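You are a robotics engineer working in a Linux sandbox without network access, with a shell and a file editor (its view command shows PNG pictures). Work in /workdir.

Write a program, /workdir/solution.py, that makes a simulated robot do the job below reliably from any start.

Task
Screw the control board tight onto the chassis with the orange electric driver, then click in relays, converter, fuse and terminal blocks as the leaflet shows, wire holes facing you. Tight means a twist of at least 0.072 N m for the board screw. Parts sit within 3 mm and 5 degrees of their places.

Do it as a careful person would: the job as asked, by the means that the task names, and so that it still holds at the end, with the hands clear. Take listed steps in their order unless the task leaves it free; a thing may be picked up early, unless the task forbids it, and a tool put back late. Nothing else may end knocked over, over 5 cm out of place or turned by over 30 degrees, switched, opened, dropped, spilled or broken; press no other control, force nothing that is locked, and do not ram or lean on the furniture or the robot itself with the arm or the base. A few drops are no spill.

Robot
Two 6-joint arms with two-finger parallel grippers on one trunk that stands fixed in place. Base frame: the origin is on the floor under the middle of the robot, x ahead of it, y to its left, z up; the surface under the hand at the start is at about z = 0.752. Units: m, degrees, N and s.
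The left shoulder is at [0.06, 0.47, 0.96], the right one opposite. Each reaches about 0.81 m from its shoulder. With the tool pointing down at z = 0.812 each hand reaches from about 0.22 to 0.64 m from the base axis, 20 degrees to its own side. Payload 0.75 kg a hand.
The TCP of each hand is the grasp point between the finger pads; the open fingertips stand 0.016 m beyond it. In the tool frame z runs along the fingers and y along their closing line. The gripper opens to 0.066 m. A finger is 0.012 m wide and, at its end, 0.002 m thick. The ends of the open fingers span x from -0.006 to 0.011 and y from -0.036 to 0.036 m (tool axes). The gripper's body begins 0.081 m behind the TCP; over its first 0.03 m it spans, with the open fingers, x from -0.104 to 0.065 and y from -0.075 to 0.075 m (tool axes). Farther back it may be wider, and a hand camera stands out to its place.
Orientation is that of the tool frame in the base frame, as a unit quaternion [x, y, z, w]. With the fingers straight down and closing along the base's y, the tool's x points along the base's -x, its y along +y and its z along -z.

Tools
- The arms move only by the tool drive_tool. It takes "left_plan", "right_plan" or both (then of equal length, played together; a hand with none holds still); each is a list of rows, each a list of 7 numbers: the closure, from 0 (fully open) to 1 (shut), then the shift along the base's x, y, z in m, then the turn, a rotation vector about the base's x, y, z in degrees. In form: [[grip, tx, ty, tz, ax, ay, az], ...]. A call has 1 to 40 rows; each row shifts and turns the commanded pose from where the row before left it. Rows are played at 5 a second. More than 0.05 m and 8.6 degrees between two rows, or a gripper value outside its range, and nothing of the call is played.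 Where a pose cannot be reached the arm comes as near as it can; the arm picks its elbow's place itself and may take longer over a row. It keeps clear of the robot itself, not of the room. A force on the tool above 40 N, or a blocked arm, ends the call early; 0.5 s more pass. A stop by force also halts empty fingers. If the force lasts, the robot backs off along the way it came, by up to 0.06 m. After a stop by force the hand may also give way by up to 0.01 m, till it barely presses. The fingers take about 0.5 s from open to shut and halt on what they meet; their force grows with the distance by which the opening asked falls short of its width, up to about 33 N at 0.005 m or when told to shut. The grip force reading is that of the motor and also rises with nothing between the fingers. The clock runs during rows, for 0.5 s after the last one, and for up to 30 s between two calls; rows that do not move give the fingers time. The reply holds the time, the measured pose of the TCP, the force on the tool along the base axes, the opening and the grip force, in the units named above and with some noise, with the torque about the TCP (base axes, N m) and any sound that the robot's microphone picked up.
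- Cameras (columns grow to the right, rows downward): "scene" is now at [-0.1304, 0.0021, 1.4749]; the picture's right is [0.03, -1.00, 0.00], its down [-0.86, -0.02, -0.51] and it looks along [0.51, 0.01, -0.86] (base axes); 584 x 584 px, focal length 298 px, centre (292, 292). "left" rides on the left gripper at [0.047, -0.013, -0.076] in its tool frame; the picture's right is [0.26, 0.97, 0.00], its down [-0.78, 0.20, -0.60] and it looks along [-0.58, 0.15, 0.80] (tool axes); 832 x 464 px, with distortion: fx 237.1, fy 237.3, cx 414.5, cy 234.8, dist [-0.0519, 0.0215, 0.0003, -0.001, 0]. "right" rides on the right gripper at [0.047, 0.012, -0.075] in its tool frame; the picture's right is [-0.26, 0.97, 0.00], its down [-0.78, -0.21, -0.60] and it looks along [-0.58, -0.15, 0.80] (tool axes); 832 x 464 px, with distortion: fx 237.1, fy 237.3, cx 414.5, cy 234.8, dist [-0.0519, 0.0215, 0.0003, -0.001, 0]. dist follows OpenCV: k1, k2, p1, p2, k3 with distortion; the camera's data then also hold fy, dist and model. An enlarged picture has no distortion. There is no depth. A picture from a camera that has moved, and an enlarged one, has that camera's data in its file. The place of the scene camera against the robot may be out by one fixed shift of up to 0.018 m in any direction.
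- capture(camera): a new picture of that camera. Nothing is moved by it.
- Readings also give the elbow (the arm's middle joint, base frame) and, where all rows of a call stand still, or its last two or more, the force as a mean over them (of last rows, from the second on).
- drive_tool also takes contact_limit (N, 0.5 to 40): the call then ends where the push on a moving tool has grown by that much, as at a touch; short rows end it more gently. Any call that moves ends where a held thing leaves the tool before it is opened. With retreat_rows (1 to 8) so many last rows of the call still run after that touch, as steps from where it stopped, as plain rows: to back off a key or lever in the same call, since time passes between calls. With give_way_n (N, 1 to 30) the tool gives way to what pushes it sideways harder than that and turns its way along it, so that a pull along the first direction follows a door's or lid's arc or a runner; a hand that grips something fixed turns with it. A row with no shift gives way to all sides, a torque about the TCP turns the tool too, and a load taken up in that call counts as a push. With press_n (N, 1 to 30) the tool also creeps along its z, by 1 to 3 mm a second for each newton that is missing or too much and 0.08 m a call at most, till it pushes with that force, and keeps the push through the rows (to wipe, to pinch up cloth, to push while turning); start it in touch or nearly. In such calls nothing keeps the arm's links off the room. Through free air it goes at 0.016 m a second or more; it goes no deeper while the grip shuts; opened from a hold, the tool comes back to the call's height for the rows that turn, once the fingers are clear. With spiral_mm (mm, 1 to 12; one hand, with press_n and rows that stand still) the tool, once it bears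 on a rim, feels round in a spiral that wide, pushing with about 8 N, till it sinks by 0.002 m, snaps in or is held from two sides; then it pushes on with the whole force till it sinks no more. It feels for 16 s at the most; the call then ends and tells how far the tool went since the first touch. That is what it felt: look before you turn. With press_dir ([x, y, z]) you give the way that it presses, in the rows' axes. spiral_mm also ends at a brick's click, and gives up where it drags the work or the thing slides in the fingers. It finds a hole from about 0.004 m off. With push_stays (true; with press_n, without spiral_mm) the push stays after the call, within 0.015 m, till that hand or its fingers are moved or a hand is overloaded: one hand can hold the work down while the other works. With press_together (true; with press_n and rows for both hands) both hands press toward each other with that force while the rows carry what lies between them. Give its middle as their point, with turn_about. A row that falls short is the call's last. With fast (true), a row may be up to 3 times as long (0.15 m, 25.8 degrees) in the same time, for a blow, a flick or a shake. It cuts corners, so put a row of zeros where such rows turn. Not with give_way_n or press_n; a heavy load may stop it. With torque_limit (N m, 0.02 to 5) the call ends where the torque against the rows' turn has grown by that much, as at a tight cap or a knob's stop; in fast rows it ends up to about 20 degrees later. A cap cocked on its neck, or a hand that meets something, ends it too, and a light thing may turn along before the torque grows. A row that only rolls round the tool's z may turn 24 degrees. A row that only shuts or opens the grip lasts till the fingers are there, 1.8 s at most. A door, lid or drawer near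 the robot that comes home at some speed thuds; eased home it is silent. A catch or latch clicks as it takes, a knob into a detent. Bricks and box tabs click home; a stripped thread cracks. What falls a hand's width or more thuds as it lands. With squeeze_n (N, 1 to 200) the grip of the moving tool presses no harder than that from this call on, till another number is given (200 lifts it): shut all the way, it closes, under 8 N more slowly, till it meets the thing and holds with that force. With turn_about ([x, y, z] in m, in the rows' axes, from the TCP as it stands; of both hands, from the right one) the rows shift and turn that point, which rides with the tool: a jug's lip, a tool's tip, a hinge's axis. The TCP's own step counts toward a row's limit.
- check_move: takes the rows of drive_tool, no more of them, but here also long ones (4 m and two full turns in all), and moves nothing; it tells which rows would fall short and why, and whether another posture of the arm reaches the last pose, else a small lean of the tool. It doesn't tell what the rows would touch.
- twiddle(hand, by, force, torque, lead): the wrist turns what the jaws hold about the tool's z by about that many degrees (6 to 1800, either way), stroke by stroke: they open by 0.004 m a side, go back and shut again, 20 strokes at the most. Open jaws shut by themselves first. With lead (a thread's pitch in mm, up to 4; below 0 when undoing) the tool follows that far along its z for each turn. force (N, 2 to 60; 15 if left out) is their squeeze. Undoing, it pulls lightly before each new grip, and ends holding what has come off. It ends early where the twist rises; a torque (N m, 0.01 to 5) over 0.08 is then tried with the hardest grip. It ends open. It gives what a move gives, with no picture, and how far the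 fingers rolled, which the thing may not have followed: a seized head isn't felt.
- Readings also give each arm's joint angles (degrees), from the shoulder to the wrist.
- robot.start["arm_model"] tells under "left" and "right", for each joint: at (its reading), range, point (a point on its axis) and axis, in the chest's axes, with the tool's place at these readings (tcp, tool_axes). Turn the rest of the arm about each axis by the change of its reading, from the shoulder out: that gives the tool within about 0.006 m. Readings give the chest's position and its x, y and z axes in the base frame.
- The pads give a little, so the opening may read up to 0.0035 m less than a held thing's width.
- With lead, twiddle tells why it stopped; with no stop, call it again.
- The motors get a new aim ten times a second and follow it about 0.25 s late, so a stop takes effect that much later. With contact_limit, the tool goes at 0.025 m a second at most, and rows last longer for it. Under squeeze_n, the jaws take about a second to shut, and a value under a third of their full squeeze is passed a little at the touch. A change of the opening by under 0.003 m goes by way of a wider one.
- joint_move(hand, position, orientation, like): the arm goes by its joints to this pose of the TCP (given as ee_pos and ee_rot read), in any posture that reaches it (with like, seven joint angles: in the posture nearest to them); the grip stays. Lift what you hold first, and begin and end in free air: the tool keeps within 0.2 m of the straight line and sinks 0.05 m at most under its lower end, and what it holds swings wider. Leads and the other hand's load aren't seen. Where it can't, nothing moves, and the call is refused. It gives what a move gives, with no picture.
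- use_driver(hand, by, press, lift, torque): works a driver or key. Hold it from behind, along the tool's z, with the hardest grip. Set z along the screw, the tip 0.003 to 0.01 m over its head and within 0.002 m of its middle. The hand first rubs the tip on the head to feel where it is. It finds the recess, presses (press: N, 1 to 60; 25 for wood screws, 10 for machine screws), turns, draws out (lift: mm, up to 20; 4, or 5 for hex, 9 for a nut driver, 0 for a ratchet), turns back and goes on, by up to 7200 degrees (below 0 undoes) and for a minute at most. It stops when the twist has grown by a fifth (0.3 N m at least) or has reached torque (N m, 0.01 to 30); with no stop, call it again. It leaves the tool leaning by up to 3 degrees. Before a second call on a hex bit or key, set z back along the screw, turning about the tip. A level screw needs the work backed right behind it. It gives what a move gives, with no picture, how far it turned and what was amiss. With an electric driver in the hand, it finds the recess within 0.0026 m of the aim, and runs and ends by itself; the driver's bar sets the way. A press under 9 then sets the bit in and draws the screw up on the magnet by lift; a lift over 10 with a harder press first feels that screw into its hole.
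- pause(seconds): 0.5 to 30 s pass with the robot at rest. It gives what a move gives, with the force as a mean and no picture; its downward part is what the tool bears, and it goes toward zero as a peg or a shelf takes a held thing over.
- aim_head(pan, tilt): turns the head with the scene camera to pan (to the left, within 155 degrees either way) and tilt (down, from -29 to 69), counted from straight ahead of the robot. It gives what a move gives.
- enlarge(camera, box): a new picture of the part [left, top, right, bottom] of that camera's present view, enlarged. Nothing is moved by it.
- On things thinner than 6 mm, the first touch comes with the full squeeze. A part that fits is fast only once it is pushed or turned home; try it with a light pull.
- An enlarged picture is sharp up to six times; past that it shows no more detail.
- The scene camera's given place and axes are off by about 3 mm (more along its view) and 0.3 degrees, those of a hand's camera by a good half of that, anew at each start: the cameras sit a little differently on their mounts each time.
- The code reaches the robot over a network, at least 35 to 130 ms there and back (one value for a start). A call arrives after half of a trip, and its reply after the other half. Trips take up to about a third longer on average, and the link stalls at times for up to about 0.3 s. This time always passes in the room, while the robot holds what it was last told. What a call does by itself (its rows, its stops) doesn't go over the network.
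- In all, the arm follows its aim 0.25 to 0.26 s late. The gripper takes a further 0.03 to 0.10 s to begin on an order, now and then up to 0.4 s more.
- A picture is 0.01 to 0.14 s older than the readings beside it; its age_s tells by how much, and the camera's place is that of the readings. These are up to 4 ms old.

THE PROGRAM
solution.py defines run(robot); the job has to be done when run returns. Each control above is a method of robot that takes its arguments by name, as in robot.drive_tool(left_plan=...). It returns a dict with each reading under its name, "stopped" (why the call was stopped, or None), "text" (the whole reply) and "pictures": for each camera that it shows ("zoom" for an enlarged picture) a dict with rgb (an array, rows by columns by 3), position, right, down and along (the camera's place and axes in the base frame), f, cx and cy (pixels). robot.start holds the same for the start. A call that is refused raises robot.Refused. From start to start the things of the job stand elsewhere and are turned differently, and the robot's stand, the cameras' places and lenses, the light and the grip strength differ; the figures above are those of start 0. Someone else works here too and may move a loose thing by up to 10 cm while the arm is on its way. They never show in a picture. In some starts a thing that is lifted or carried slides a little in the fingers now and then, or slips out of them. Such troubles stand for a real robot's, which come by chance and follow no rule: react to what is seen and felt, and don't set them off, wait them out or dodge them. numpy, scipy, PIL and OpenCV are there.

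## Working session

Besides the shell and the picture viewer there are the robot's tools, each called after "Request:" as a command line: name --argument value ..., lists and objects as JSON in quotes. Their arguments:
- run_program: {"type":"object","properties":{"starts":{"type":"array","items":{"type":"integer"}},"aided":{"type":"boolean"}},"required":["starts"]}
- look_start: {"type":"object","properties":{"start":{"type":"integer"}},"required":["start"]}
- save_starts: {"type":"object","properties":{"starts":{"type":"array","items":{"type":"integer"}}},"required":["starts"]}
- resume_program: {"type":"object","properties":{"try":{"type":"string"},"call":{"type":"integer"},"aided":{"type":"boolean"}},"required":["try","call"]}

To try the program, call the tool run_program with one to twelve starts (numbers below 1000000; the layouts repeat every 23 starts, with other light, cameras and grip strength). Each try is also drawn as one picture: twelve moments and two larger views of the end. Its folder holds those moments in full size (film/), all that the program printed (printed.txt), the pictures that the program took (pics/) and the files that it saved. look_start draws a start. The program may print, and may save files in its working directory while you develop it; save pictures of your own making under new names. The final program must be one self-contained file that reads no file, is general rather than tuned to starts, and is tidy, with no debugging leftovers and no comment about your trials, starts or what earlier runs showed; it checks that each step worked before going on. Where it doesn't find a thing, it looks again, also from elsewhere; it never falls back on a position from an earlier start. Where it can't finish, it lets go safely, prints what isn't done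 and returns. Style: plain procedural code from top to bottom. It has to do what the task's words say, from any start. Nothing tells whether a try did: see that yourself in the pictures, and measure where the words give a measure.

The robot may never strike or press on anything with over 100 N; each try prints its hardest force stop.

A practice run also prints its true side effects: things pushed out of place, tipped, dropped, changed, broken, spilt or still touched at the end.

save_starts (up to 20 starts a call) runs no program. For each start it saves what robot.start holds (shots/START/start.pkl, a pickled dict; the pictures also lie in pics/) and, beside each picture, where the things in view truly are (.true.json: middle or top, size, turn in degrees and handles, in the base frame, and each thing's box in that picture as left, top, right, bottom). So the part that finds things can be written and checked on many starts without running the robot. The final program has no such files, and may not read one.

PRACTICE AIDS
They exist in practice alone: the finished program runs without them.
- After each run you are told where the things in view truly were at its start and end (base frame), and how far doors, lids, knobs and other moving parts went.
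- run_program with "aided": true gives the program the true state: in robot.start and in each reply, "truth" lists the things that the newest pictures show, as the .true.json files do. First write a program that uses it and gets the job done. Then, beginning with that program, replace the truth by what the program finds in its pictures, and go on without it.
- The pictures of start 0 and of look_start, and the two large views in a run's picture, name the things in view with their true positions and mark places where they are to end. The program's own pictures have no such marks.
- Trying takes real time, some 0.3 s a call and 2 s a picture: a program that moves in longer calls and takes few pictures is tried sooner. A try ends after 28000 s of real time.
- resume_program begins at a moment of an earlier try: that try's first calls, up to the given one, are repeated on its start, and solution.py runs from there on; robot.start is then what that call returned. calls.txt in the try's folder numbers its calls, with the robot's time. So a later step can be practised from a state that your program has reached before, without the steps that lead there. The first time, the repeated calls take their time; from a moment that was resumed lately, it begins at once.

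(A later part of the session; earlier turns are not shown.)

```bash
cd /workdir && cat src/g_find.py
```

```text
# ------------------------------------------------------------------ finding things

def new_thing(kind, frame=None, model=None):
    return {"kind": kind, "frame": frame, "model": model or MODELS[kind], "seat": None, "home": None, "tight": False,
            "marks": np.zeros(2), "tried": [], "shaken": False, "faint": False}


def things_of(job, kind):
    return [thing for thing in job["things"] if thing["kind"] == kind]


def middle_of(thing):
    return carry(thing["frame"], thing["model"]["middle"])


def lose(job, thing, point):
    """Note that a thing has gone astray near this point."""
    thing.update(frame=None, seat=None, shaken=True)
    job["lost at"][thing["kind"]] = point


def forget(job, thing):
    """Give up a thing's place; one that has been given up twice is passed over in later pictures."""
    job["misses"].append((thing["kind"], middle_of(thing)))
    thing["frame"] = None


def bench_tiles(view):
    """Rows of boxes that cover the bench in the scene camera's view."""
    whole = len(view["free"])
    pixels = np.clip(project(view, [[0.2, 0.72, MAT], [0.2, -0.72, MAT], [0.95, 0, MAT + 0.28]]), 0, whole)
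    side = round(whole * view["f"] / 1400)
    counts = np.minimum(np.ceil(np.ptp(pixels, axis=0) / side), whole // side).astype(int)
    left, top = np.clip((pixels.min(0) + pixels.max(0) - counts * side) // 2, 0, whole - counts * side).astype(int)
    return [[[x, y, x + side, y + side] for x in range(left, left + counts[0] * side, side)]
            for y in range(top, top + counts[1] * side, side)]


def bench_picture(job):
    """The whole bench, put together from enlarged pictures that are evened out by a wide one."""
    wide = job["robot"].capture(camera="scene")["pictures"]["scene"]["rgb"]
    shots = [[job["robot"].enlarge(camera="scene", box=box)["pictures"]["zoom"] for box in row] for row in job["tiles"]]
    rgb = np.vstack([np.hstack([shot["rgb"] * np.float32(wide[y0:y1, x0:x1].mean((0, 1)) / shot["rgb"].mean((0, 1)))
                                for shot, (x0, y0, x1, y1) in zip(*row)]) for row in zip(shots, job["tiles"])])
    if job["gains"] is None:
        job["gains"] = mat_gains(rgb)
    return as_picture(dict(shots[0][0], rgb=rgb), job["scene"]["frame"], job["gains"])


def cut_out(picture, points, most):
    """The part of a picture round the points, reduced to so many pixels a side at most."""
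    whole = np.array(picture["free"].shape[::-1])
    pixels = project(picture, points)
    low = np.clip(pixels.min(0) - 16, 0, whole - 32).astype(int)
    high = np.clip(pixels.max(0) + 16, low + 32, whole).astype(int)
    step = int((high - low).max() // most) + 1
    size = np.maximum((high - low) // step, 1)
    part = slice(low[1], low[1] + size[1] * step), slice(low[0], low[0] + size[0] * step)
    return {"frame": picture["frame"], "f": picture["f"] / step, "centre": (picture["centre"] + 0.5 - low) / step - 0.5,
            **{key: cv2.resize(picture[key][part], size, interpolation=cv2.INTER_AREA) for key in ("rgb", "free")}}


def looks(tones, colour):
    """Where no other colour fits much better than this one."""
    best = np.min([colour_distance(tones, other) for other in COLOURS if other != "metal"], 0)
    return colour_distance(tones, colour) < np.minimum(1.3 * best + 0.05, 0.6)


def bench_grid(step, height):
    x, y = np.meshgrid(np.arange(0.2, 1.0, step), np.arange(-0.74, 0.74, step), indexing="ij")
    return np.stack([x, y, np.full_like(x, height)], -1)


def on_map(cells, points):
    """What a map of the bench, in cells of 4 mm, holds at these points."""
    return sample(cells, (np.asarray(points)[..., 1::-1] - [-0.74, 0.2]) / (4 * MM))


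def unexplained(job, picture, but, on_work):
    """Where the picture shows none of the known things but trays; or, with on_work, where it shows their plates."""
    taken, work = np.zeros((2, *picture["free"].shape), np.uint8)
    for thing in standing(job, but):
        boxes = solids_of([thing])
        if thing["kind"] in ("chassis", "board", "board rest", "screw plate"):
            paint(work, picture, np.vstack([corners(box) for box in boxes]), 1)
            boxes = boxes[1:]
        for box in [] if thing["kind"] == "bench" or "tray" in thing["kind"] else boxes:
            paint(taken, picture, around(corners(box), 2.5 * MM), 1)
    return picture["free"] * ((work == on_work) & (taken == 0))


def patches(rgb, colour, size):
    """Where a picture has this colour. Bare metal of this size (pixels) is told by being brighter than what is round
    it or, seen from close by, paler."""
    if colour != "metal":
        return looks(tone(rgb), colour)
    backdrop = cv2.medianBlur(np.clip(rgb, 0, 255).astype(np.uint8), min(int(size * 0.7), 60) * 2 + 3)
    tint, tint_round = (norm(tone(each)[..., 1:]) for each in (rgb, backdrop))
    paler = (tint < 0.7 * tint_round - 0.04) & (size > 36)
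    return ((rgb[..., 0] > 1.15 * backdrop[..., 0] + 9) | paler) & (tint < 0.28)


def glitter(picture, size):
    """Where the picture is mottled, as on the thread and the facets of a screw of this size (pixels)."""
    shades = cv2.GaussianBlur(tone(picture["rgb"])[..., 0], (0, 0), 0.6)
    return cv2.cornerMinEigenVal(shades, int(np.clip(size / 6, 4, 14))) > 0.0025


def likely_spots(job, picture, model, but=(), on_work=False):
    """Places on the bench where the picture has a patch of the model's colour and size, the clearest first."""
    cells = 12
    grid = bench_grid(model["size"] / cells, MAT + model["rests"][0][1] * MM)
    pixels = project(picture, grid)
    patch = np.float32(patches(sample(picture["rgb"], pixels), model["colour"], cells))
    if model["colour"] == "metal":
        size = 0.8 * model["size"] * picture["f"] / (picture["frame"][2, 3] - MAT)
        patch = (patch if on_work else 0.6 * patch + 0.4) * sample(np.float32(glitter(picture, size)), pixels)
    patch *= sample(unexplained(job, picture, but, on_work), pixels) > 250
    patch *= on_map(job["bench"], on_level(picture, pixels, MAT))
    near, far = (cv2.GaussianBlur(patch, (0, 0), cells * k, borderType=cv2.BORDER_CONSTANT) for k in (0.36, 1))
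    response = near - far * model["small"]
    peaks = (response == cv2.dilate(response, np.ones((7, 7)))) & (response > 0.025)
    peaks &= grid[..., 0] < (0.85 if model["small"] else 1)
    return grid[peaks][np.argsort(-response[peaks])]


def resting_place(job, picture, spot, height):
    """Where the ray to the spot first comes to this height over the mat or something flat on it."""
    pixel, best = project(picture, spot), None
    for centre, half in solids_of(standing(job)):
        point = on_level(picture, pixel, centre[2, 3] + half[2] + height)
        flat = centre[2, 2] > 0.99 and half[:2].min() > 0.019
        if flat and np.all(np.abs(carry(inverse(centre), point))[:2] < half[:2] - 5 * MM):
            best = point if best is None or point[2] > best[2] else best
    return spot if best is None else best


def filling(picture, model, frame, blockers):
    """How much more of a small thing's outline is filled with its colour, or glitters, than of a band round it."""
    size = model["size"] * picture["f"] / carry(inverse(picture["frame"]), frame[:3, 3])[2]
    if "signs" not in picture:
        coloured = patches(picture["rgb"], model["colour"], size)
        mottled = glitter(picture, size) if model["colour"] == "metal" else coloured
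        picture["signs"] = np.dstack([mottled * (0.5 + 0.5 * coloured), mottled & coloured])
    inside, band = np.zeros((2, *picture["free"].shape), np.uint8)
    for box in placed(model["solids"], frame):
        paint(inside, picture, corners(box), 1)
        paint(band, picture, corners((box[0], box[1] + 5 * MM)), 1)
    for box in placed(model["solids"], frame):
        paint(band, picture, corners((box[0], box[1] + 1.5 * MM)), 0)
    shares = []
    for mask in (inside, band):
        rows, columns = np.nonzero(mask & picture["free"])
        some = np.c_[columns, rows][::len(rows) // 300 + 1]
        eye = picture["frame"][:3, 3]
        some = some[~hidden(eye, eye + rays(picture, some) * (norm(frame[:3, 3] - eye) - model["size"]), blockers)]
        shares.append(picture["signs"][some[:, 1], some[:, 0]].sum(0) / max(len(some), 1))
    return np.max(shares[0] - 2 * shares[1])


def rough_frames(job, picture, model, spot, blockers):
    """The few ways of lying near the spot that suit the picture best."""
    size = model["size"]
    blur = np.clip(round(size / 14 * picture["f"] / carry(inverse(picture["frame"]), spot)[2], 1), 1.2, 4.5)
    steps = sorted(range(-6, 7), key=abs)
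    offsets = np.array([pose((x * size / 14, y * size / 14, 0)) for x in steps for y in steps])
    starts = []
    for rotation, height, period in model["rests"]:
        level = on_level(picture, project(picture, spot), MAT + height * MM)
        middle = resting_place(job, picture, spot, height * MM) if model["small"] else level
        ranked = []
        for yaw in range(0, period, 12):
            frames = offsets @ upright(middle, wrap(yaw, period)) @ pose(rotation=rotation) @ pose(-model["middle"])
            scores = rank_frames(picture, model, frames, blur, blockers)
            ranked.append((scores.max(), frames[scores.argmax()]))
        starts += sorted(ranked, key=lambda entry: -entry[0])[:period // 90 + 2]
    least = max(0.1, 0.6 * max(score for score, _ in starts))
    return [fit([picture], model, frame, spread((size * 100, size * 100, 0.05), (0.3, 0.3, 10)),
                (round(2 * blur) + 1, 4, 3), blockers, carry(frame, model["middle"]))["frame"]
            for score, frame in starts if score > least]


def close_views(pictures, model, spot):
    return [cut_out(picture, around(spot, model["radius"] + model["size"] / 2), 260 if model["small"] else 900)
            for picture in pictures]


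def judge(views, model, frame, blockers):
    """Fit the model to the first view. Its merit tells how well all the views bear it out: about 1 or more if the
    thing is there."""
    small, raised_up = model["small"], model["colour"] in ("steel", "board", "orange") and not model["small"]
    sigma = spread(5, (1.5, 1.5, 8)) if raised_up else spread((2, 2, 0.05), (0.2, 0.2, 8))
    fits = []
    for view in views:
        start = fits[0]["frame"] if fits else frame
        found = fit([view], model, start, sigma, (6, 4, 3) if small and not fits else (10, 7, 5, 4, 3), blockers,
                    carry(start, model["middle"]))
        extra = filling(view, model, found["frame"], blockers) if small else 0.35
        extra += 0.1 * (model["colour"] == "metal") + 0.12 * (small and lean_of(start) < 45)
        fits.append(dict(found, merit=found["hits"] / (found["shown"] + 6) + extra))
    weights = [min(each["shown"], 20) + 1 for each in fits]
    return dict(fits[0], merit=np.average([each["merit"] for each in fits], weights=weights))


def match_near(job, pictures, model, spot, blockers):
    """The best fit of the model near the spot in the first picture, however it lies; the others are witnesses."""
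    rough = cut_out(pictures[0], around(spot, model["radius"] + model["size"] / 2), 110 if model["small"] else 260)
    if model["colour"] == "tray":
        rough["free"] = unexplained(job, rough, (), False)
    views = close_views(pictures, model, spot)
    fits = [judge(views, model, frame, blockers) for frame in rough_frames(job, rough, model, spot, blockers)]
    return max(fits, key=lambda found: found["merit"], default={"merit": 0})


def find_shank(pictures, found, blockers):
    """A lying screw's head fits either way round. If the thread glitters on another side of it, fit the screw there."""
    model, head = MODELS["screw"], carry(found["frame"], Z * 0.018)
    views = close_views(pictures, model, head)
    frames = [nudged(found["frame"], np.r_[0 * Z, Z * angle], head) for angle in np.radians(range(0, 360, 6))]
    frame = max(frames, key=lambda frame: filling(views[0], model, frame, []))
    if frame[:3, 2] @ found["frame"][:3, 2] > 0.7:
        return found
    start = search(views[:1], model, frame, spread((2, 2, 0.05), (0.2, 0.2, 6)), blockers, head)
    swung = judge(views, model, start["frame"], blockers)
    note("shank", found["merit"], swung["merit"], swung["hits"])  # DEV
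    return dict(swung, merit=found["merit"]) if swung["hits"] > 12 else found


def read_print(picture, kind, face):
    """How clearly the print on a part's top, which lies at this frame, reads from the front (1) or from behind (-1)."""
    text, width, shade = PRINTS[kind]
    ink = cv2.putText(np.zeros((120, 400), np.uint8), text, (20, 90), cv2.FONT_HERSHEY_SIMPLEX, 2.5, 255, 9)
    left, top, wide, high = cv2.boundingRect(ink)
    ink = cv2.resize(ink[top:top + high, left:left + wide], (round(4 * width), 23), interpolation=cv2.INTER_AREA)
    ink = cv2.GaussianBlur(np.pad(np.float32(ink) * shade, 2), (0, 0), 1)
    reach = 0.425 * PARTS[kind][1][1]
    points = [[mm(x, y, 0) for y in np.arange(reach, -reach, -0.25)] for x in np.arange(6, -6, -0.25)]
    shades = tone(sample(picture["rgb"], project(picture, carry(face, points))))[..., 0]
    front, behind = (cv2.matchTemplate(shades, each, cv2.TM_CCOEFF_NORMED).max() for each in (ink, ink[::-1, ::-1]))
    note("print", kind, front, behind)  # DEV
    return np.clip((front - behind) / 0.15, -1, 1) if max(front, behind) > 0.55 else 0.0


def read_marks(job, picture, thing):
    """Tell a part's top by its print or screws, and its front by that print or by its wire holes; turn its frame to
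    suit. thing["marks"] sums up how clearly the front and the top have been seen."""
    (centre, half), = solids_of([thing])
    eye, blockers = picture["frame"][:3, 3], blockers_for(job, [thing])
    grid = np.stack(np.meshgrid(*[np.linspace(-0.7, 0.7, 15)] * 2), -1).reshape(-1, 2)
    for i, (axis, marked) in enumerate(((0, -1), (2, 1))):
        side = np.sign((eye - centre[:3, 3]) @ centre[:3, axis])
        points = carry(centre, np.insert(grid, axis, side, 1) * half)
        facing = unit(eye - points.mean(0)) @ centre[:3, axis] * side
        pixels = project(picture, points)
        shown = (sample(picture["free"], pixels) > 250) & ~hidden(eye, points, blockers)
        if facing > 0.25 and shown.mean() > 0.7 and (axis == 2 or thing["kind"] not in PRINTS):
            shades = tone(sample(picture["rgb"], pixels[shown]))[:, 0]
            plane = np.c_[grid[shown], np.ones(shown.sum())]
            busy = np.ptp(np.percentile(shades - plane @ np.linalg.lstsq(plane, shades, rcond=None)[0], [4, 96]))
            note("marks", thing["kind"], axis, side, facing, busy)  # DEV
            thing["marks"][i] += side * marked * np.clip((busy - 0.3) / 0.15, -1, 1) * min(2 * facing, 1)
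            if thing["kind"] in PRINTS:
                reading = read_print(picture, thing["kind"], centre @ pose(Z * half[2] * side, turn(X, 90 - 90 * side)))
                thing["marks"] += reading, side * abs(reading)
    for mark, axis in zip(thing["marks"], (Z, X)):
        if mark < 0:
            thing["frame"] = nudged(thing["frame"], np.r_[0 * Z, thing["frame"][:3, :3] @ axis * np.pi], centre[:3, 3])
    thing["marks"] = np.abs(thing["marks"])


def find_kind(job, picture, kind, most, near=None):
    """Fits of up to so many things of this kind that the picture shows and that aren't known yet: on the mat and the
    trays or, near a given point, on the work itself."""
    model, blockers, fits, chosen = MODELS[kind], blockers_for(job), [], []
    misses = [point for other, point in job["misses"] if other == kind]
    known = [point for point in misses if (norm(misses - point) < 0.012).sum() > 1]
    known += [middle_of(thing) for thing in standing(job) if thing["model"].get("colour") == model["colour"]]
    spots = likely_spots(job, picture, model, on_work=near is not None)
    if kind == "screw plate":
        spots = [spot for spot in spots if gap(spot[None], obstacles_for(job, but=things_of(job, "bench"))) > 0.008]
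    for spot in [spot for spot in spots if near is None or norm((spot - near)[:2]) < 0.16][:5 + 13 * model["small"]]:
        found = match_near(job, [picture], model, spot, blockers)
        note("  try", kind, spot, found.get("hits"), found.get("share"), found["merit"])  # DEV
        if found["merit"] > (0.85 if near is None else 1.05) and found["hits"] > (7 if near is None else 11):
            fits.append(found)
        chosen, taken = [], list(known)
        for found in sorted(fits, key=lambda each: -each["merit"]):
            middle = carry(found["frame"], model["middle"])
            alone = all(norm(middle - point) > 0.55 * model["size"] for point in taken)
            if len(chosen) < most and alone and on_map(job["bench"], middle):
                chosen.append(found)
                taken.append(middle)
        if len(chosen) == most and chosen[-1]["merit"] > 1.2 and near is None:
            break
    for found in chosen:  # DEV
        note("found", kind, carry(found["frame"], model["middle"]) * 1000, yaw_of(found["frame"]), lean_of(found["frame"]), found["hits"], found["share"], found["merit"])  # DEV
    return chosen


def find_in_sockets(job, picture, kind):
    """Fits of parts of this kind that stand in those of their sockets that should be empty."""
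    model, blockers, fits = MODELS[kind], blockers_for(job), []
    known = [middle_of(thing) for thing in standing(job) if thing["kind"] == kind]
    for frame in [on_board(job, x, y, SOCKET_FLOOR + 2) for other, x, y in SOCKETS if other == kind]:
        middle = carry(frame, model["middle"])
        if all(norm(middle - point) > 0.02 for point in known):
            views = close_views([picture], model, middle)
            start = search(views, model, frame, spread((1, 1, 2.5), 2), blockers, middle)
            fits.append(judge(views, model, start["frame"], blockers))
            note("socket", kind, fits[-1]["hits"], fits[-1]["share"], fits[-1]["merit"], twist_between(frame, fits[-1]["frame"], middle) / spread(1, 1))  # DEV
    return [found for found in fits if found["merit"] * found["share"] > 0.97]


def find_missing(job, picture, kinds=MODELS):
    """Look in the picture for each thing whose place isn't known."""
    for kind in kinds:
        missing = [thing for thing in things_of(job, kind) if thing["frame"] is None]
        fits = find_in_sockets(job, picture, kind) if missing and kind in job["lost at"] else []
        if len(fits) < len(missing):
            fits += find_kind(job, picture, kind, len(missing) - len(fits))
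        if len(fits) < len(missing) and kind in job["lost at"]:
            fits += find_kind(job, picture, kind, 1, job["lost at"][kind])
        for thing, found in zip(missing, fits):
            frame = found["frame"]
            faint = thing["model"]["small"] and (found["merit"] < 1.1 or lean_of(frame) > 45)
            thing.update(frame=frame, marks=np.zeros(2), faint=faint)
            holder, rest = things_of(job, "holder")[0], things_of(job, "board rest")[0]
            if kind in PARTS:
                read_marks(job, picture, thing)
            elif kind == "chassis":
                level_scene(job, picture, thing)
            elif kind == "board" and thing["home"] is None and rest["frame"] is None:
                rest["frame"] = upright([*frame[:2, 3], MAT], yaw_of(frame))
            elif kind == "driver" and holder["frame"] is not None and (inverse(holder["frame"]) @ frame)[1, 3] < 0:
                holder["frame"] = holder["frame"] @ upright(0 * Z, 180 * (thing["home"] is None))


def level_scene(job, picture, chassis):
    """The chassis lies level on the mat: that tells how the scene camera truly sits."""
    level = upright([*chassis["frame"][:2, 3], MAT + 12 * MM], wrap(yaw_of(chassis["frame"]), 180))
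    seen = chassis["frame"] @ upright(0 * Z, 180 * round((yaw_of(level) - yaw_of(chassis["frame"])) / 180))
    picture["frame"] = job["scene"]["frame"] = level @ inverse(seen) @ picture["frame"]
    chassis["frame"] = level


def map_mat(job, picture):
    """Note where the mat is bare and how far it reaches, in cells of 4 mm."""
    tones = tone(sample(picture["rgb"], project(picture, bench_grid(4 * MM, MAT))))
    job["bare"] = np.uint8(colour_distance(tones, "mat") < 0.17)
    labels = cv2.connectedComponents(cv2.morphologyEx(job["bare"], cv2.MORPH_OPEN, np.ones((11, 11))))[1]
    areas = np.bincount(labels[labels > 0], minlength=1)
    mat = np.uint8(areas[labels] >= 0.15 * areas.max())
    job["bench"] = cv2.fillConvexPoly(np.zeros_like(mat), cv2.convexHull(cv2.findNonZero(mat)), 1)


def take_stock(job, picture):
    """Check in a picture of the whole bench that the loose things are still in their places, and find the rest. A tray
    or stand that isn't found close to its place is taken to be merely covered."""
    map_mat(job, picture)
    doubtful = []
    for thing in standing(job):
        if thing["kind"] not in ("bench", "chassis") and not thing["seat"]:
            model, blockers = thing["model"], blockers_for(job, [thing])
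            found = judge(close_views([picture], model, middle_of(thing)), model, thing["frame"], blockers)
            note("stock", thing["kind"], found["hits"], found["shown"], found["merit"])  # DEV
            if found["merit"] < 0.85 and found["shown"] > (12 if model["small"] else 60):
                doubtful.append((thing, thing["frame"]))
    for thing, _ in doubtful:
        thing["frame"] = None
    find_missing(job, picture)
    for thing, frame in doubtful:
        if thing["kind"] not in HANDLED and (thing["frame"] is None or norm((thing["frame"] - frame)[:3, 3]) > 0.115):
            thing["frame"] = frame


def survey(job):
    for arm in job["arms"]:
        if not arm["load"]:
            park(job, arm)
    picture = bench_picture(job)
    for arm in job["arms"]:
        mask_arm(picture, arm)
    take_stock(job, picture)
    sketch_all(job, picture)  # DEV


def loose_things(job, kind):
    return [thing for thing in standing(job) if thing["kind"] == kind and not thing["seat"]]


def sure_things(job, kind):
    """The loose things of this kind, after a close look at those that were made out only faintly. Such a one that no
    hand can look at or take doesn't count."""
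    for thing in loose_things(job, kind):
        try:
            if thing["faint"]:
                thing["faint"] = False
                if not inspect(job, thing) and least_cost(job, thing) >= OUT_OF_REACH:
                    forget(job, thing)
        except Trouble:
            if thing["frame"] is not None:
                raise
    return loose_things(job, kind)


def look_about(job, kind, count):
    """Look with the hands' cameras till so many loose things of this kind are known: where one was lost or else behind
    the chassis, then all over the bench."""
    first = job["lost at"].get(kind, middle_of(things_of(job, "chassis")[0]) + X * 0.13) * [1, 1, 0] + Z * MAT
    points = [np.array([x, y * side, MAT]) for side in (-1, 1) for x, y in (
        (0.4, 0.08), (0.58, 0.08), (0.76, 0.1), (0.76, 0.35), (0.55, 0.33), (0.34, 0.3), (0.38, 0.56), (0.65, 0.58))]
    for point in [first] + sorted(points, key=lambda point: norm(point - first)):
        arm = job["arms"][int(point[1] < 0)]
        q = viewpoint(job, arm, point, 0.25, (75, 62, 50, 40)) if len(sure_things(job, kind)) < count else None
        if q is not None:
            travel(job, arm, q)
            sight(job, arm)
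            find_missing(job, hand_picture(job, arm, around(point, 0.15)), [kind])


def hunt(job, kind):
    """Find a loose thing of this kind."""
    survey(job)
    look_about(job, kind, 1)
    if not sure_things(job, kind):
        for point in [point for other, point in job["misses"] if other == kind]:
            job["lost at"].setdefault(kind, point)
        job["misses"] = []
        raise Trouble("no " + kind + " is to be seen")
```

```bash
cd /workdir && for s in 268 269 272 274 275 277; do echo "=== $s"; grep -n -E "While|FAULT|fault|Not done|put together|drop" runs/051_start$s/out.txt | head -30; done; cat dev/faults.py; cat dev/full.py; cat dev/hooks.py; cat dev/env.py
```

```text
=== 268
1:[0] faults {np.str_('grey terminal block'): 1.0, np.str_('converter'): 0.6771870839553601, np.str_('yellow relay'): 0.31025876204480995}
673:While DROP yellow relay 0.31 [0.67 0.29 0.84] 490
675:While trying to click in the yellow relay at (48.3, 19): the yellow relay has left the left hand
843:While DROP converter 0.68 [0.47 0.06 0.83] 624
844:While trying to click in the converter at (-1.8, 58.1): the converter has left the left hand
1024:While DROP grey terminal block 1.0 [ 0.42 -0.01  0.8 ] 757
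1025:While trying to click in the grey terminal block at (-57, -6): the grey terminal block has left the right hand
1253:While trying to click in the grey terminal block at (-57, -6): no grey terminal block is to be seen
1485:While trying to click in the grey terminal block at (-57, -6): no grey terminal block is to be seen
1722:While trying to click in the grey terminal block at (-57, -6): no grey terminal block is to be seen
1973:While trying to click in the grey terminal block at (-57, -6): no grey terminal block is to be seen
2222:While trying to click in the grey terminal block at (-57, -6): no grey terminal block is to be seen
=== 269
1:[0] faults {np.str_('green terminal block'): 1.0, np.str_('yellow relay'): 0.7243997080529174, np.str_('blue relay'): 0.027856743762492853}
169:While trying to seat the board: the board doesn't lie flat on its posts
621:While DROP blue relay 0.03 [0.42 0.46 0.79] 430
622:While trying to click in the blue relay at (48.3, 56.3): the blue relay has left the left hand
690:While DROP yellow relay 0.72 [0.53 0.07 0.84] 482
691:While trying to click in the yellow relay at (48.3, 19): the yellow relay has left the left hand
966:While DROP green terminal block 1.0 [0.42 0.05 0.8 ] 717
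967:While trying to click in the green terminal block at (-57, 48): the green terminal block has left the right hand
992:While trying to click in the green terminal block at (-57, 48): the wire holes of the green terminal block aren't to be seen
1004:While trying to click in the green terminal block at (-57, 48): the wire holes of the green terminal block aren't to be seen
1016:While trying to click in the green terminal block at (-57, 48): the wire holes of the green terminal block aren't to be seen
1028:While trying to click in the green terminal block at (-57, 48): the wire holes of the green terminal block aren't to be seen
1040:While trying to click in the green terminal block at (-57, 48): the wire holes of the green terminal block aren't to be seen
=== 272
1:[0] faults {np.str_('blue relay'): 1.0, np.str_('fuse'): 0.5442678911906624, np.str_('green terminal block'): 0.09456639777083438}
554:While trying to click in the blue relay at (48.3, 56.3): the blue relay isn't where it was seen
588:While DROP blue relay 1.0 [0.53 0.15 0.8 ] 412
589:While trying to click in the blue relay at (48.3, 56.3): the blue relay has left the left hand
877:While DROP fuse 0.54 [0.42 0.1  0.85] 651
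878:While trying to click in the fuse at (-1.8, -55.3): the fuse has left the left hand
920:While trying to click in the fuse at (-1.8, -55.3): the fuse doesn't sit well in the hand
933:While trying to click in the fuse at (-1.8, -55.3): the fuse doesn't come down to the bench there
946:While trying to click in the fuse at (-1.8, -55.3): the fuse doesn't come down to the bench there
959:While trying to click in the fuse at (-1.8, -55.3): the fuse doesn't come down to the bench there
973:While trying to click in the fuse at (-1.8, -55.3): the fuse doesn't come down to the bench there
985:While clearing the left hand: the fuse doesn't come down to the bench there
998:While clearing the left hand: the fuse doesn't come down to the bench there
=== 274
1:[0] faults {np.str_('blue relay'): 1.0, np.str_('converter'): 0.7303581492449454, np.str_('grey terminal block'): 0.016682908728189318}
541:While DROP blue relay 1.0 [ 0.48 -0.09  0.81] 369
542:While trying to click in the blue relay at (48.3, 56.3): the blue relay has left the right hand
608:While trying to click in the blue relay at (48.3, 56.3): something is in the way of the right hand
662:While trying to click in the blue relay at (48.3, 56.3): something is in the way of the right hand
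755:While trying to click in the blue relay at (48.3, 56.3): the blue relay doesn't come into a hand the right way
850:While trying to click in the blue relay at (48.3, 56.3): the blue relay doesn't sit home
1035:While DROP converter 0.73 [ 0.47 -0.03  0.84] 747
1036:While trying to click in the converter at (-1.8, 58.1): the converter has left the left hand
1214:While DROP grey terminal block 0.02 [ 0.28 -0.51  0.79] 898
1215:While trying to click in the grey terminal block at (-57, -6): the grey terminal block has left the right hand
=== 275
1:[0] faults {np.str_('converter'): 1.0, np.str_('green terminal block'): 0.8265545043543812, np.str_('grey terminal block'): 0.30858183666361283}
844:While DROP converter 1.0 [0.33 0.06 0.76] 625
845:While trying to click in the converter at (-1.8, 58.1): the converter has left the left hand
943:While DROP green terminal block 0.83 [0.42 0.04 0.87] 712
945:While trying to click in the green terminal block at (-57, 48): the green terminal block has left the right hand
971:While trying to click in the green terminal block at (-57, 48): the green terminal block isn't where it was seen
1087:While trying to click in the green terminal block at (-57, 48): no green terminal block is to be seen
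1113:While trying to click in the green terminal block at (-57, 48): the green terminal block isn't where it was seen
1231:While trying to click in the green terminal block at (-57, 48): no green terminal block is to be seen
1257:While trying to click in the green terminal block at (-57, 48): the green terminal block isn't where it was seen
=== 277
1:[0] faults {np.str_('orange terminal block'): 1.0, np.str_('blue relay'): 0.6428223451889858, np.str_('converter'): 0.3477634184699348}
634:While DROP blue relay 0.64 [0.49 0.19 0.78] 446
635:While trying to click in the blue relay at (48.3, 56.3): the blue relay has left the left hand
818:While trying to click in the blue relay at (48.3, -56.3): the blue relay isn't where it was seen
884:While trying to click in the blue relay at (48.3, -56.3): the blue relay isn't where it was seen
960:While trying to click in the blue relay at (48.3, -56.3): no blue relay is to be seen
1026:While trying to click in the blue relay at (48.3, -56.3): the blue relay isn't where it was seen
1092:While trying to click in the blue relay at (48.3, -56.3): the blue relay isn't where it was seen
1168:While trying to click in the blue relay at (48.3, -56.3): no blue relay is to be seen

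FAULT = {'rng': None, 'plan': None, 'now': None}
_travel, _play, _steps_of = travel, play, steps_of
def steps_of(job):
    rng = FAULT['rng'] = np.random.default_rng(int(abs(job['robot'].start['left_ee_pos'][0] * 1e4) + abs(job['robot'].start['right_ee_pos'][1] * 1e7)))
    ks = rng.choice(list(PARTS), 3, replace=False)
    FAULT['plan'] = {ks[0]: 1.0, ks[1]: rng.uniform(0.4, 0.9), ks[2]: rng.uniform(0.0, 0.4)}
    note('faults', FAULT['plan'])
    return _steps_of(job)
def travel(job, arm, *a, **k):
    if arm['load'] and arm['load']['kind'] in FAULT['plan']: FAULT['now'] = FAULT['plan'].pop(arm['load']['kind'])
    return _travel(job, arm, *a, **k)
def play(job, arm, aims, grips=None, **o):
    if FAULT['now'] is not None and arm['load']:
        k = max(1, int(FAULT['now'] * len(aims))); share = FAULT['now']; FAULT['now'] = None
        _play(job, arm, list(aims[:k]))
        print('While DROP', arm['load']['kind'], round(share, 2), load_frame(arm)[:3, 3], DEV['n'])
        _play(job, arm, [arm['aim']] * 4, [1 - (arm['width'] + 0.004) / 0.066] * 4)
        _play(job, arm, [arm['aim']], [1.0])
        aims = list(aims[k - 1:]); grips = None
    return _play(job, arm, aims, grips, **o)

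import traceback, json
def run(robot):
    real = sys.stdout
    robot = begin(robot)
    cfg = json.load(open('/workdir/dev/cfg.json'))
    if robot.start['t'] > 0: job = load(robot, cfg['resume'])
    else: job = new_job(robot); job['at'] = 0
    steps = steps_of(job)[:cfg.get('upto', 99)]
    try:
        if robot.start['t'] > 0 and cfg.get('tidy'): tidy_up(job)
        while job['at'] < len(steps):
            note('STEP', job['at'], steps[job['at']][0])
            if not attempt(job, *steps[job['at']]): break
            job['at'] += 1; save(job, 'step%02d' % job['at'])
        stand_down(job)
    except Exception:
        traceback.print_exc(file=sys.stdout); save(job, 'crash')
    save(job, 'end')
    sys.stdout = real
    print('done', job['at'], 'of', len(steps))
    print(''.join([l for l in open('out.txt') if l.startswith(('While', 'Traceback'))][:22]))

import pickle, time, sys, os, glob
np.set_printoptions(precision=2, suppress=True, linewidth=220)
DEV = {'n': 0, 'k': 0, 'sk': True}
def note(*a):
    print('[%d]' % DEV['n'], *['%.3g' % x if isinstance(x, (float, np.floating)) else x for x in a])
def draw(pic, model, frame, im=None, sc=1, blockers=()):
    if im is None: im = cv2.resize(np.clip(pic['rgb'][:, :, ::-1], 0, 255).astype(np.uint8), None, fx=sc, fy=sc, interpolation=cv2.INTER_CUBIC)
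    keep, found, n, w = match_edges(pic, model, frame, 3, blockers)
    uv = project(pic, carry(frame, model['edges'][keep, AT]))
    for a, b, c in zip(uv, found, w):
        ok = c > 0.3 and norm(a - b) < 1.3
        cv2.circle(im, tuple((((a + .5) * sc - .5) * 8).round().astype(int).tolist()), 7, (255, 0, 255) if ok else (0, 0, 255), -1, cv2.LINE_AA, 3)
    return im
def sketch(job, pic, model, frame, blockers=()):
    if isinstance(DEV['sk'], list): DEV['sk'].append(draw(pic, model, frame, blockers=blockers))
    elif DEV['sk']:
        DEV['k'] += 1
        cv2.imwrite('sk_%04d_%03d.jpg' % (DEV['n'], DEV['k']), draw(pic, model, frame, blockers=blockers), [cv2.IMWRITE_JPEG_QUALITY, 85])
class Rec:
    def __init__(s, robot):
        s.robot = robot; s.start = robot.start; s.Refused = robot.Refused; s.r = robot.start; s.f = open('log2.pkl', 'wb'); s.truth = list(robot.start.get('truth', []))
    def __getattr__(s, name):
        def call(**k):
            t = time.time(); r = getattr(s.robot, name)(**k); DEV['n'] += 1
            if 'left_ee_pos' in r: s.r = r
            if r.get('truth'): s.truth = r['truth']
            pickle.dump((DEV['n'], name, k, {a: b for a, b in r.items() if a != 'pictures'}, time.time() - t), s.f); s.f.flush()
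            extra = {a: b for a, b in r.items() if not a.startswith(('left', 'right', 'chest', 'head')) and 'times;' not in a and a not in ('t', 'text', 'pictures', 'truth', 'taken', 'stops so far') and b is not None}
            if 'out of reach' in r.get('text', ''): extra['oor'] = [l for l in r['text'].split('\n') if 'out of reach' in l]
            if extra: print('   #', DEV['n'], name, extra)
            return r
        return call
class Slim(pickle.Pickler):
    def persistent_id(s, o):
        if isinstance(o, dict):
            for k, m in MODELS.items():
                if o is m: return ('m', k)
        if isinstance(o, Rec): return ('r', 0)
        if isinstance(o, np.ndarray) and o.size > 200000: return ('a', o.shape)
class Fat(pickle.Unpickler):
    def persistent_load(s, p): return MODELS[p[1]] if p[0] == 'm' else None if p[0] == 'r' else np.full(p[1], 255, np.uint8)
def save(job, tag):
    Slim(open('job_%04d_%s.pkl' % (DEV['n'], tag.replace(' ', '_')), 'wb')).dump((job, DEV['n']))
    note('saved', tag, 't=%.0f' % job['robot'].r['t'], 'cpu=%.0f' % time.process_time())
def snapped(f):
    def g(job, *a, **k):
        if isinstance(job['robot'], Rec): Slim(open('fn_%04d_%s.pkl' % (DEV['n'], f.__name__), 'wb')).dump((job, a, k))
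        return f(job, *a, **k)
    return g
for _n in ('look_closely', 'measure_load', 'see_seated', 'sight', 'survey', 'take'): globals()[_n] = snapped(globals()[_n])
def load(robot, pattern):
    job, DEV['n'] = Fat(open(sorted(glob.glob('/workdir/runs/' + pattern))[-1], 'rb')).load()
    job['robot'] = robot; job.setdefault('lost at', {}); job.setdefault('failures', 0)
    for a in job['arms']: a.setdefault('first hold', a['hold'])
    for a in job['arms']: a['rest'][:3, :3] = Rotation.from_matrix(a['rest'][:3, :3]).as_matrix()
    for t in job['things']:
        t.setdefault('shaken', t['kind'] in job['lost at']); t.setdefault('faint', False)
        if t['kind'] in MODELS: t['model'] = MODELS[t['kind']]
    return job
def begin(robot):
    sys.stdout = open('out.txt', 'w', buffering=1)
    return Rec(robot)
def sketch_all(job, p):
    if DEV['sk'] is False: return
    im = None
    for t in standing(job)[1:]: im = draw(p, t['model'], t['frame'], im, 1, blockers_for(job, [t]))
    if isinstance(DEV['sk'], list): return DEV['sk'].append(im)
    cv2.imwrite('survey_%04d.jpg' % DEV['n'], im)
import glob,sys
sys.path.insert(0,'/workdir/dev')
for f in sorted(glob.glob('/workdir/src/[a-z]_*.py'))+['/workdir/dev/hooks.py']: exec(compile(open(f).read(),f,'exec'))
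DEV['sk']=False
def bgr(p): return np.clip(p['rgb'][:,:,::-1],0,255).astype(np.uint8)
def show(name,ims,cols=1,sc=1):
    ims=[cv2.resize(i,None,fx=sc,fy=sc,interpolation=cv2.INTER_CUBIC if sc>1 else cv2.INTER_AREA) for i in ims]
    H=max(i.shape[0] for i in ims);W=max(i.shape[1] for i in ims)
    ims=[cv2.copyMakeBorder(i,0,H-i.shape[0],0,W-i.shape[1],0) for i in ims]
    while len(ims)%cols: ims.append(ims[0]*0)
    cv2.imwrite('/workdir/view/'+name+'.jpg',np.vstack([np.hstack(ims[i:i+cols]) for i in range(0,len(ims),cols)]),[cv2.IMWRITE_JPEG_QUALITY,88])
def pk(p): return Fat(open(sorted(glob.glob('/workdir/runs/'+p))[-1],'rb')).load()
def log(run):
    f=open(sorted(glob.glob('/workdir/runs/'+run+'/log2.pkl'))[-1],'rb');L=[]
    while True:
        try: L.append(pickle.load(f))
        except EOFError: return L
def adjust(make,P,pics,frame,sig=spread(0.3,0.05),reaches=(10,8,6,5,4,3,3),free=None,prior=0.05,blockers=()):
    """fit the numbers P of a model make(**P); each picture may shift by sig"""
    ks=free or list(P);P=dict(P);F0=frame if isinstance(frame,list) else [frame]*len(pics);T=list(F0)
    for reach in reaches:
        M=make(**P);D=[]
        for k in ks:
            e=make(**dict(P,**{k:P[k]+1e-4}))['edges'];D.append((e[:,AT]-M['edges'][:,AT])/1e-4 if len(e)==len(M['edges']) else 0*M['edges'][:,AT])
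        D=np.stack(D,-1);H=np.eye(len(ks))*prior;g=np.zeros(len(ks));sh=[]
        for i,pic in enumerate(pics):
            r=fit([pic],M,T[i],sig,(reach,),blockers,prior=F0[i]);T[i]=F=r['frame'];sh.append(r['share'])
            keep,found,n,w=match_edges(pic,M,F,reach,blockers)
            if not len(keep): continue
            pts=carry(F,M['edges'][keep,AT]);loc=carry(inverse(pic['frame']),pts)
            pull=(np.c_[n,-(n*loc[:,:2]).sum(1)/loc[:,2]]*pic['f']/loc[:,2:])@pic['frame'][:3,:3].T
            A=np.c_[pull,np.cross(pts-F0[i][:3,3],pull)];B=np.einsum('ni,nik->nk',pull@F[:3,:3],D[keep]);m=((found-project(pic,pts))*n).sum(1)
            w=w/(1+(m/(reach/2.5))**2)**2
            U=np.linalg.inv(A.T@(A*w[:,None])+np.diag(sig**-2.));W=B.T@(A*w[:,None])
            H+=B.T@(B*w[:,None])-W@U@W.T;g+=B.T@(w*m)-W@U@(A.T@(w*m)-twist_between(F0[i],F)/sig**2)
        for k,d in zip(ks,np.linalg.solve(H,g)): P[k]+=d
    print({k:round(float(P[k]),2) for k in ks},np.array(sh))
    return P,T
def cast(pic,uv,point,normal):
    e=pic['frame'][:3,3];w=rays(pic,uv);return e+w*(((point-e)@normal)/(w@normal))[...,None]
import json
def fromfile(f,frame,g):
    p=json.load(open(f[:-4]+'.json'));p['rgb']=cv2.imread(f)[:,:,::-1];return as_picture(p,given_frame(p) if frame is None else frame,g)
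def rectify(p,F,z,xr,yr,s=8):
    xs=np.arange(xr[1],xr[0],-1/s);ys=np.arange(yr[1],yr[0],-1/s);A,B=np.meshgrid(xs,ys,indexing='ij')
    im=np.clip(255*(np.clip(sample(p['rgb'],project(p,carry(F,np.stack([A,B,A*0+z],-1)*MM))),0,255)/255)**.6,0,255).astype(np.uint8)[:,:,::-1].copy()
    for x in range(int(np.ceil(xr[0]/10))*10,xr[1],10): v=int((xr[1]-x)*s);im[v:v+1,::5]=(255,0,255);cv2.putText(im,str(x),(0,v),0,.4,(0,255,255))
    for y in range(int(np.ceil(yr[0]/10))*10,yr[1],10): u=int((yr[1]-y)*s);im[::5,u:u+1]=(255,0,255);cv2.putText(im,str(y),(u,10),0,.4,(0,255,255))
    return im

import functools,io,contextlib
@functools.lru_cache(None)
def tape(run):
    L={l[0]:l for l in log(run)};ns=[n for n in L if L[n][1] in('enlarge','capture')]
    fs=sorted(glob.glob('/workdir/runs/%s/pics/*.png'%run),key=lambda f:int(os.path.basename(f).split('_')[0]))
    return L,dict(zip(ns,fs[-len(ns):]))
class Tape:
    Refused=KeyError
    def __init__(s,run): s.L,s.P=tape(run)
    def __getattr__(s,name):
        def call(**k):
            DEV['n']+=1;n=DEV['n'];assert s.L[n][1]==name,(n,name,s.L[n][1]);r=dict(s.L[n][3])
            if n in s.P:
                assert k['camera']==s.L[n][2]['camera']
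                p=json.load(open(s.P[n][:-4]+'.json'));p['rgb']=cv2.imread(s.P[n])[:,:,::-1];r['pictures']={'zoom':p,k['camera']:p}
            return r
        return call
def snaps(runs,name):
    return [(f.split('/')[-2],int(f.split('/')[-1][3:7])) for f in sorted(glob.glob('/workdir/runs/%s/fn_*_%s.pkl'%(runs,name)))]
def snap(run,n,name):
    n=max(m for _,m in snaps(run,name) if m<=n)
    job,a,k=pk('%s/fn_%04d_%s.pkl'%(run,n,name));job['robot']=Tape(run);job.setdefault('lost at',{});DEV['n']=n
    for x in job['arms']: x.setdefault('first hold',x['hold'])
    return job,a,k
def replay(run,n,name):
    job,a,k=snap(run,n,name)
    try: r=globals()[name](job,*a,**k)
    except Trouble as e: r=e;print('Trouble',e)
    return job,a,r
def quiet(): return contextlib.redirect_stdout(io.StringIO())
def true_at(run,n,name,near=None):
    L=tape(run)[0]
    for m in range(n,0,-1):
        T=[t for t in (L[m][3].get('truth') or [] if m in L else []) if name in t['name'] and (near is None or norm(np.array(t['centre'])-near)<0.05)]
        if T: return T[0] if near is None else min(T,key=lambda t:norm(np.array(t['centre'])-near))

class Files:
    """a robot that hands out the given pictures of a run"""
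    def __init__(s,run,ns): s.fs=[glob.glob('/workdir/runs/%s/pics/%03d_*.png'%(run,n))[0] for n in ns]
    def peek(s,i=0):
        p=json.load(open(s.fs[i][:-4]+'.json'));p['rgb']=cv2.imread(s.fs[i])[:,:,::-1];return p
    def enlarge(s,camera,box=None):
        p=s.peek();s.fs.pop(0);return {'pictures':{'zoom':p,camera:p}}
    capture=enlarge
def pose_arm(arm,run,n):
    tool=given_frame(Files(run,[n]).peek())@inverse(arm['given mount']);arm['q']=ideal_joints(arm,tool,None)
```

```bash
cd /workdir && sed -n 1020,1075p runs/051_start268/out.txt | cut -c1-200; grep -n "socket" runs/051_start268/out.txt | cut -c1-200 | head -30; ls runs/051_start268 | head -20; ls runs/051_start268/film
```

```text
[753] near 116 0.829 0.814 [ 0.06  0.    0.05 -0.56 -0.2   0.25]
[754] glide miss [-0.69 -0.95  0.01  0.02 -0.15 -0.19] [-1.1 -0.5  1.3]
[755] opening 12.7 14 [-0.02  1.08 -0.1   0.03  0.15 -0.19]
[756] glide miss [-1.34  0.9   3.55  0.71  0.17  0.18] [ 0.5 -0.4 -2.1]
While DROP grey terminal block 1.0 [ 0.42 -0.01  0.8 ] 757
While trying to click in the grey terminal block at (-57, -6): the grey terminal block has left the right hand
[759] saved trouble t=1053 cpu=90
[770] stock holder 121 121 1.3
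[770] stock driver 178 181 1.3
[770] stock leaflet 120 160 1.07
[770] stock board rest 63 64 1.25
[770] stock terminal tray 87 92 1.24
[770] stock relay tray 85 92 1.22
[770] stock screw plate 76 89 1.15
[770] stock orange terminal block 47 49 1.64
[770] socket grey terminal block 24 0.615 0.737 [ 0.27 -0.52  0.92 -0.14 -1.07 -1.34]
[770]   try grey terminal block [0.54 0.21 0.75] 3 0.0638 0.0966
[770]   try grey terminal block [0.54 0.43 0.75] 19 0.306 0.251
[770]   try grey terminal block [0.62 0.43 0.75] 10 0.164 0.184
[770]   try grey terminal block [0.62 0.21 0.75] 13 0.277 0.403
[770]   try grey terminal block [0.62 0.31 0.75] 6 0.1 -0.196
[770]   try grey terminal block [0.62 0.33 0.75] 5 0.0833 -0.223
[770]   try grey terminal block [0.62 0.33 0.75] 5 0.0833 -0.201
[770]   try grey terminal block [0.62 0.31 0.75] 5 0.0833 -0.223
[770]   try grey terminal block [0.62 0.32 0.75] 7 0.117 -0.181
[770]   try grey terminal block [0.62 0.32 0.75] 6 0.1 -0.225
[770]   try grey terminal block [0.62 0.32 0.75] 7 0.117 -0.205
[770]   try grey terminal block [0.62 0.32 0.75] 7 0.117 -0.189
[770]   try grey terminal block [0.62 0.31 0.75] 6 0.1 -0.233
[770]   try grey terminal block [0.62 0.31 0.75] 6 0.1 -0.189
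[770]   try grey terminal block [0.56 0.64 0.75] None None 0
[770]   try grey terminal block [0.69 0.64 0.75] None None 0
[770]   try grey terminal block [ 0.45 -0.43  0.75] 13 0.224 0.362
[770]   try grey terminal block [ 0.48 -0.28  0.75] 10 0.156 0.17
[770]   try grey terminal block [ 0.47 -0.01  0.75] 21 0.636 0.677
[770]   try grey terminal block [ 0.37 -0.02  0.75] 18 0.321 0.376
[770]   try grey terminal block [0.37 0.15 0.75] 19 0.613 0.779
[770]   try grey terminal block [0.42 0.12 0.75] 7 0.156 0.0422
[770]   try grey terminal block [0.37 0.08 0.75] 6 0.154 0.168
[770]   try grey terminal block [0.37 0.06 0.75] 0 0 -0.27
[770]   try grey terminal block [0.48 0.11 0.75] 11 0.229 0.359
[770]   try grey terminal block [ 0.46 -0.11  0.75] 12 0.4 0.606
[770]   try grey terminal block [ 0.42 -0.11  0.75] 19 0.388 0.492
[770]   try grey terminal block [ 0.48 -0.09  0.75] 20 0.426 0.626
[770]   try grey terminal block [ 0.46 -0.08  0.75] 24 0.5 0.659
[770]   try grey terminal block [0.4  0.15 0.75] 12 0.48 0.478
[770]   try grey terminal block [0.52 0.03 0.75] 20 0.606 0.634
[770]   try grey terminal block [0.49 0.03 0.75] 17 0.386 0.372
[779] stock holder 121 121 1.3
[779] stock driver 178 181 1.3
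[779] stock leaflet 120 160 1.07
[779] stock board rest 63 64 1.25
[779] stock terminal tray 87 92 1.24
[779] stock relay tray 84 92 1.21
[779] stock screw plate 75 89 1.14
[779] stock orange terminal block 47 50 1.62
691:[503] socket yellow relay 19 0.463 0.524 [-0.94  0.84 -5.64  0.49 -1.    0.46]
692:[503] socket yellow relay 16 0.39 0.453 [-1.   -1.26 -5.64  0.44 -1.04  1.11]
857:[637] socket converter 18 0.486 0.79 [-0.09  0.44  0.01  0.02 -0.82  0.21]
878:[646] socket converter 17 0.459 0.788 [-0.08  0.42  0.01  0.17 -0.75  0.46]
889:[649] socket converter 17 0.447 0.744 [-0.14 -2.47  1.69  0.54 -0.24 -1.45]
1035:[770] socket grey terminal block 24 0.615 0.737 [ 0.27 -0.52  0.92 -0.14 -1.07 -1.34]
1076:[779] socket grey terminal block 25 0.641 0.753 [ 0.35 -0.52  0.99 -0.07 -1.14 -1.44]
1110:[782] socket grey terminal block 30 0.638 0.59 [ 1.23 -2.    1.14  1.14  0.4   0.51]
1126:[785] socket grey terminal block 22 0.449 0.437 [ 0.89  0.64  2.95 -0.14  1.98  0.58]
1146:[788] socket grey terminal block 24 0.5 0.657 [ 0.67  0.33  1.96 -0.54 -1.07  2.02]
1159:[791] socket grey terminal block 12 0.279 0.153 [ 0.71  0.42  0.33 -0.27  0.55  0.08]
1174:[794] socket grey terminal block 16 0.421 0.808 [ 1.39 -0.08 -2.67 -0.22  0.21 -0.25]
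1186:[797] socket grey terminal block 0 0 0.12 [ 0. -0. -0.  0.  0.  0.]
1194:[800] socket grey terminal block 0 0 0.12 [ 0. -0. -0.  0.  0.  0.]
1197:[803] socket grey terminal block 0 0 0.12 [ 0. -0. -0.  0.  0.  0.]
1207:[806] socket grey terminal block 0 0 0.12 [ 0. -0. -0.  0.  0.  0.]
1215:[813] socket grey terminal block 0 0 0.12 [ 0. -0. -0.  0.  0.  0.]
1223:[816] socket grey terminal block 0 0 0.12 [ 0. -0. -0.  0.  0.  0.]
1230:[819] socket grey terminal block 0 0 0.12 [ 0. -0. -0.  0.  0.  0.]
1236:[822] socket grey terminal block 0 0 0.12 [ 0. -0. -0.  0.  0.  0.]
1240:[825] socket grey terminal block 0 0 0.12 [ 0. -0. -0.  0.  0.  0.]
1243:[828] socket grey terminal block 0 0 0.12 [ 0. -0. -0.  0.  0.  0.]
1247:[831] socket grey terminal block 0 0 0.12 [ 0. -0. -0.  0.  0.  0.]
1263:[842] socket grey terminal block 23 0.59 0.742 [ 0.3  -0.53  0.97 -0.15 -1.11 -1.39]
1303:[851] socket grey terminal block 29 0.744 0.879 [ 0.37 -0.52  0.98 -0.18 -1.11 -0.52]
1337:[854] socket grey terminal block 29 0.604 0.666 [ 0.93 -2.18  1.56  1.18  0.1   1.14]
1353:[857] socket grey terminal block 24 0.5 0.447 [ 1.03  0.67  2.66 -0.08  2.13 -0.68]
1370:[860] socket grey terminal block 24 0.5 0.688 [ 0.8   0.58  1.94 -0.91 -0.99  2.44]
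1382:[863] socket grey terminal block 10 0.323 0.0405 [ 0.24  0.15 -0.11  0.3  -0.54  1.43]
1397:[866] socket grey terminal block 10 0.213 -0.0897 [-0.65  0.36  0.03  0.06  0.12 -0.5 ]
calls.txt
film
film.png
fn_0006_survey.pkl
fn_0018_sight.pkl
fn_0020_sight.pkl
fn_0022_sight.pkl
fn_0024_sight.pkl
fn_0029_sight.pkl
fn_0031_sight.pkl
fn_0033_sight.pkl
fn_0035_sight.pkl
fn_0037_sight.pkl
fn_0038_look_closely.pkl
fn_0040_take.pkl
fn_0041_sight.pkl
fn_0042_look_closely.pkl
fn_0051_sight.pkl
fn_0052_measure_load.pkl
fn_0057_take.pkl
00_0s.png
01_53s.png
02_146s.png
03_239s.png
04_376s.png
05_575s.png
06_857s.png
07_969s.png
08_1129s.png
09_1247s.png
10_1423s.png
11_1518s.png
```

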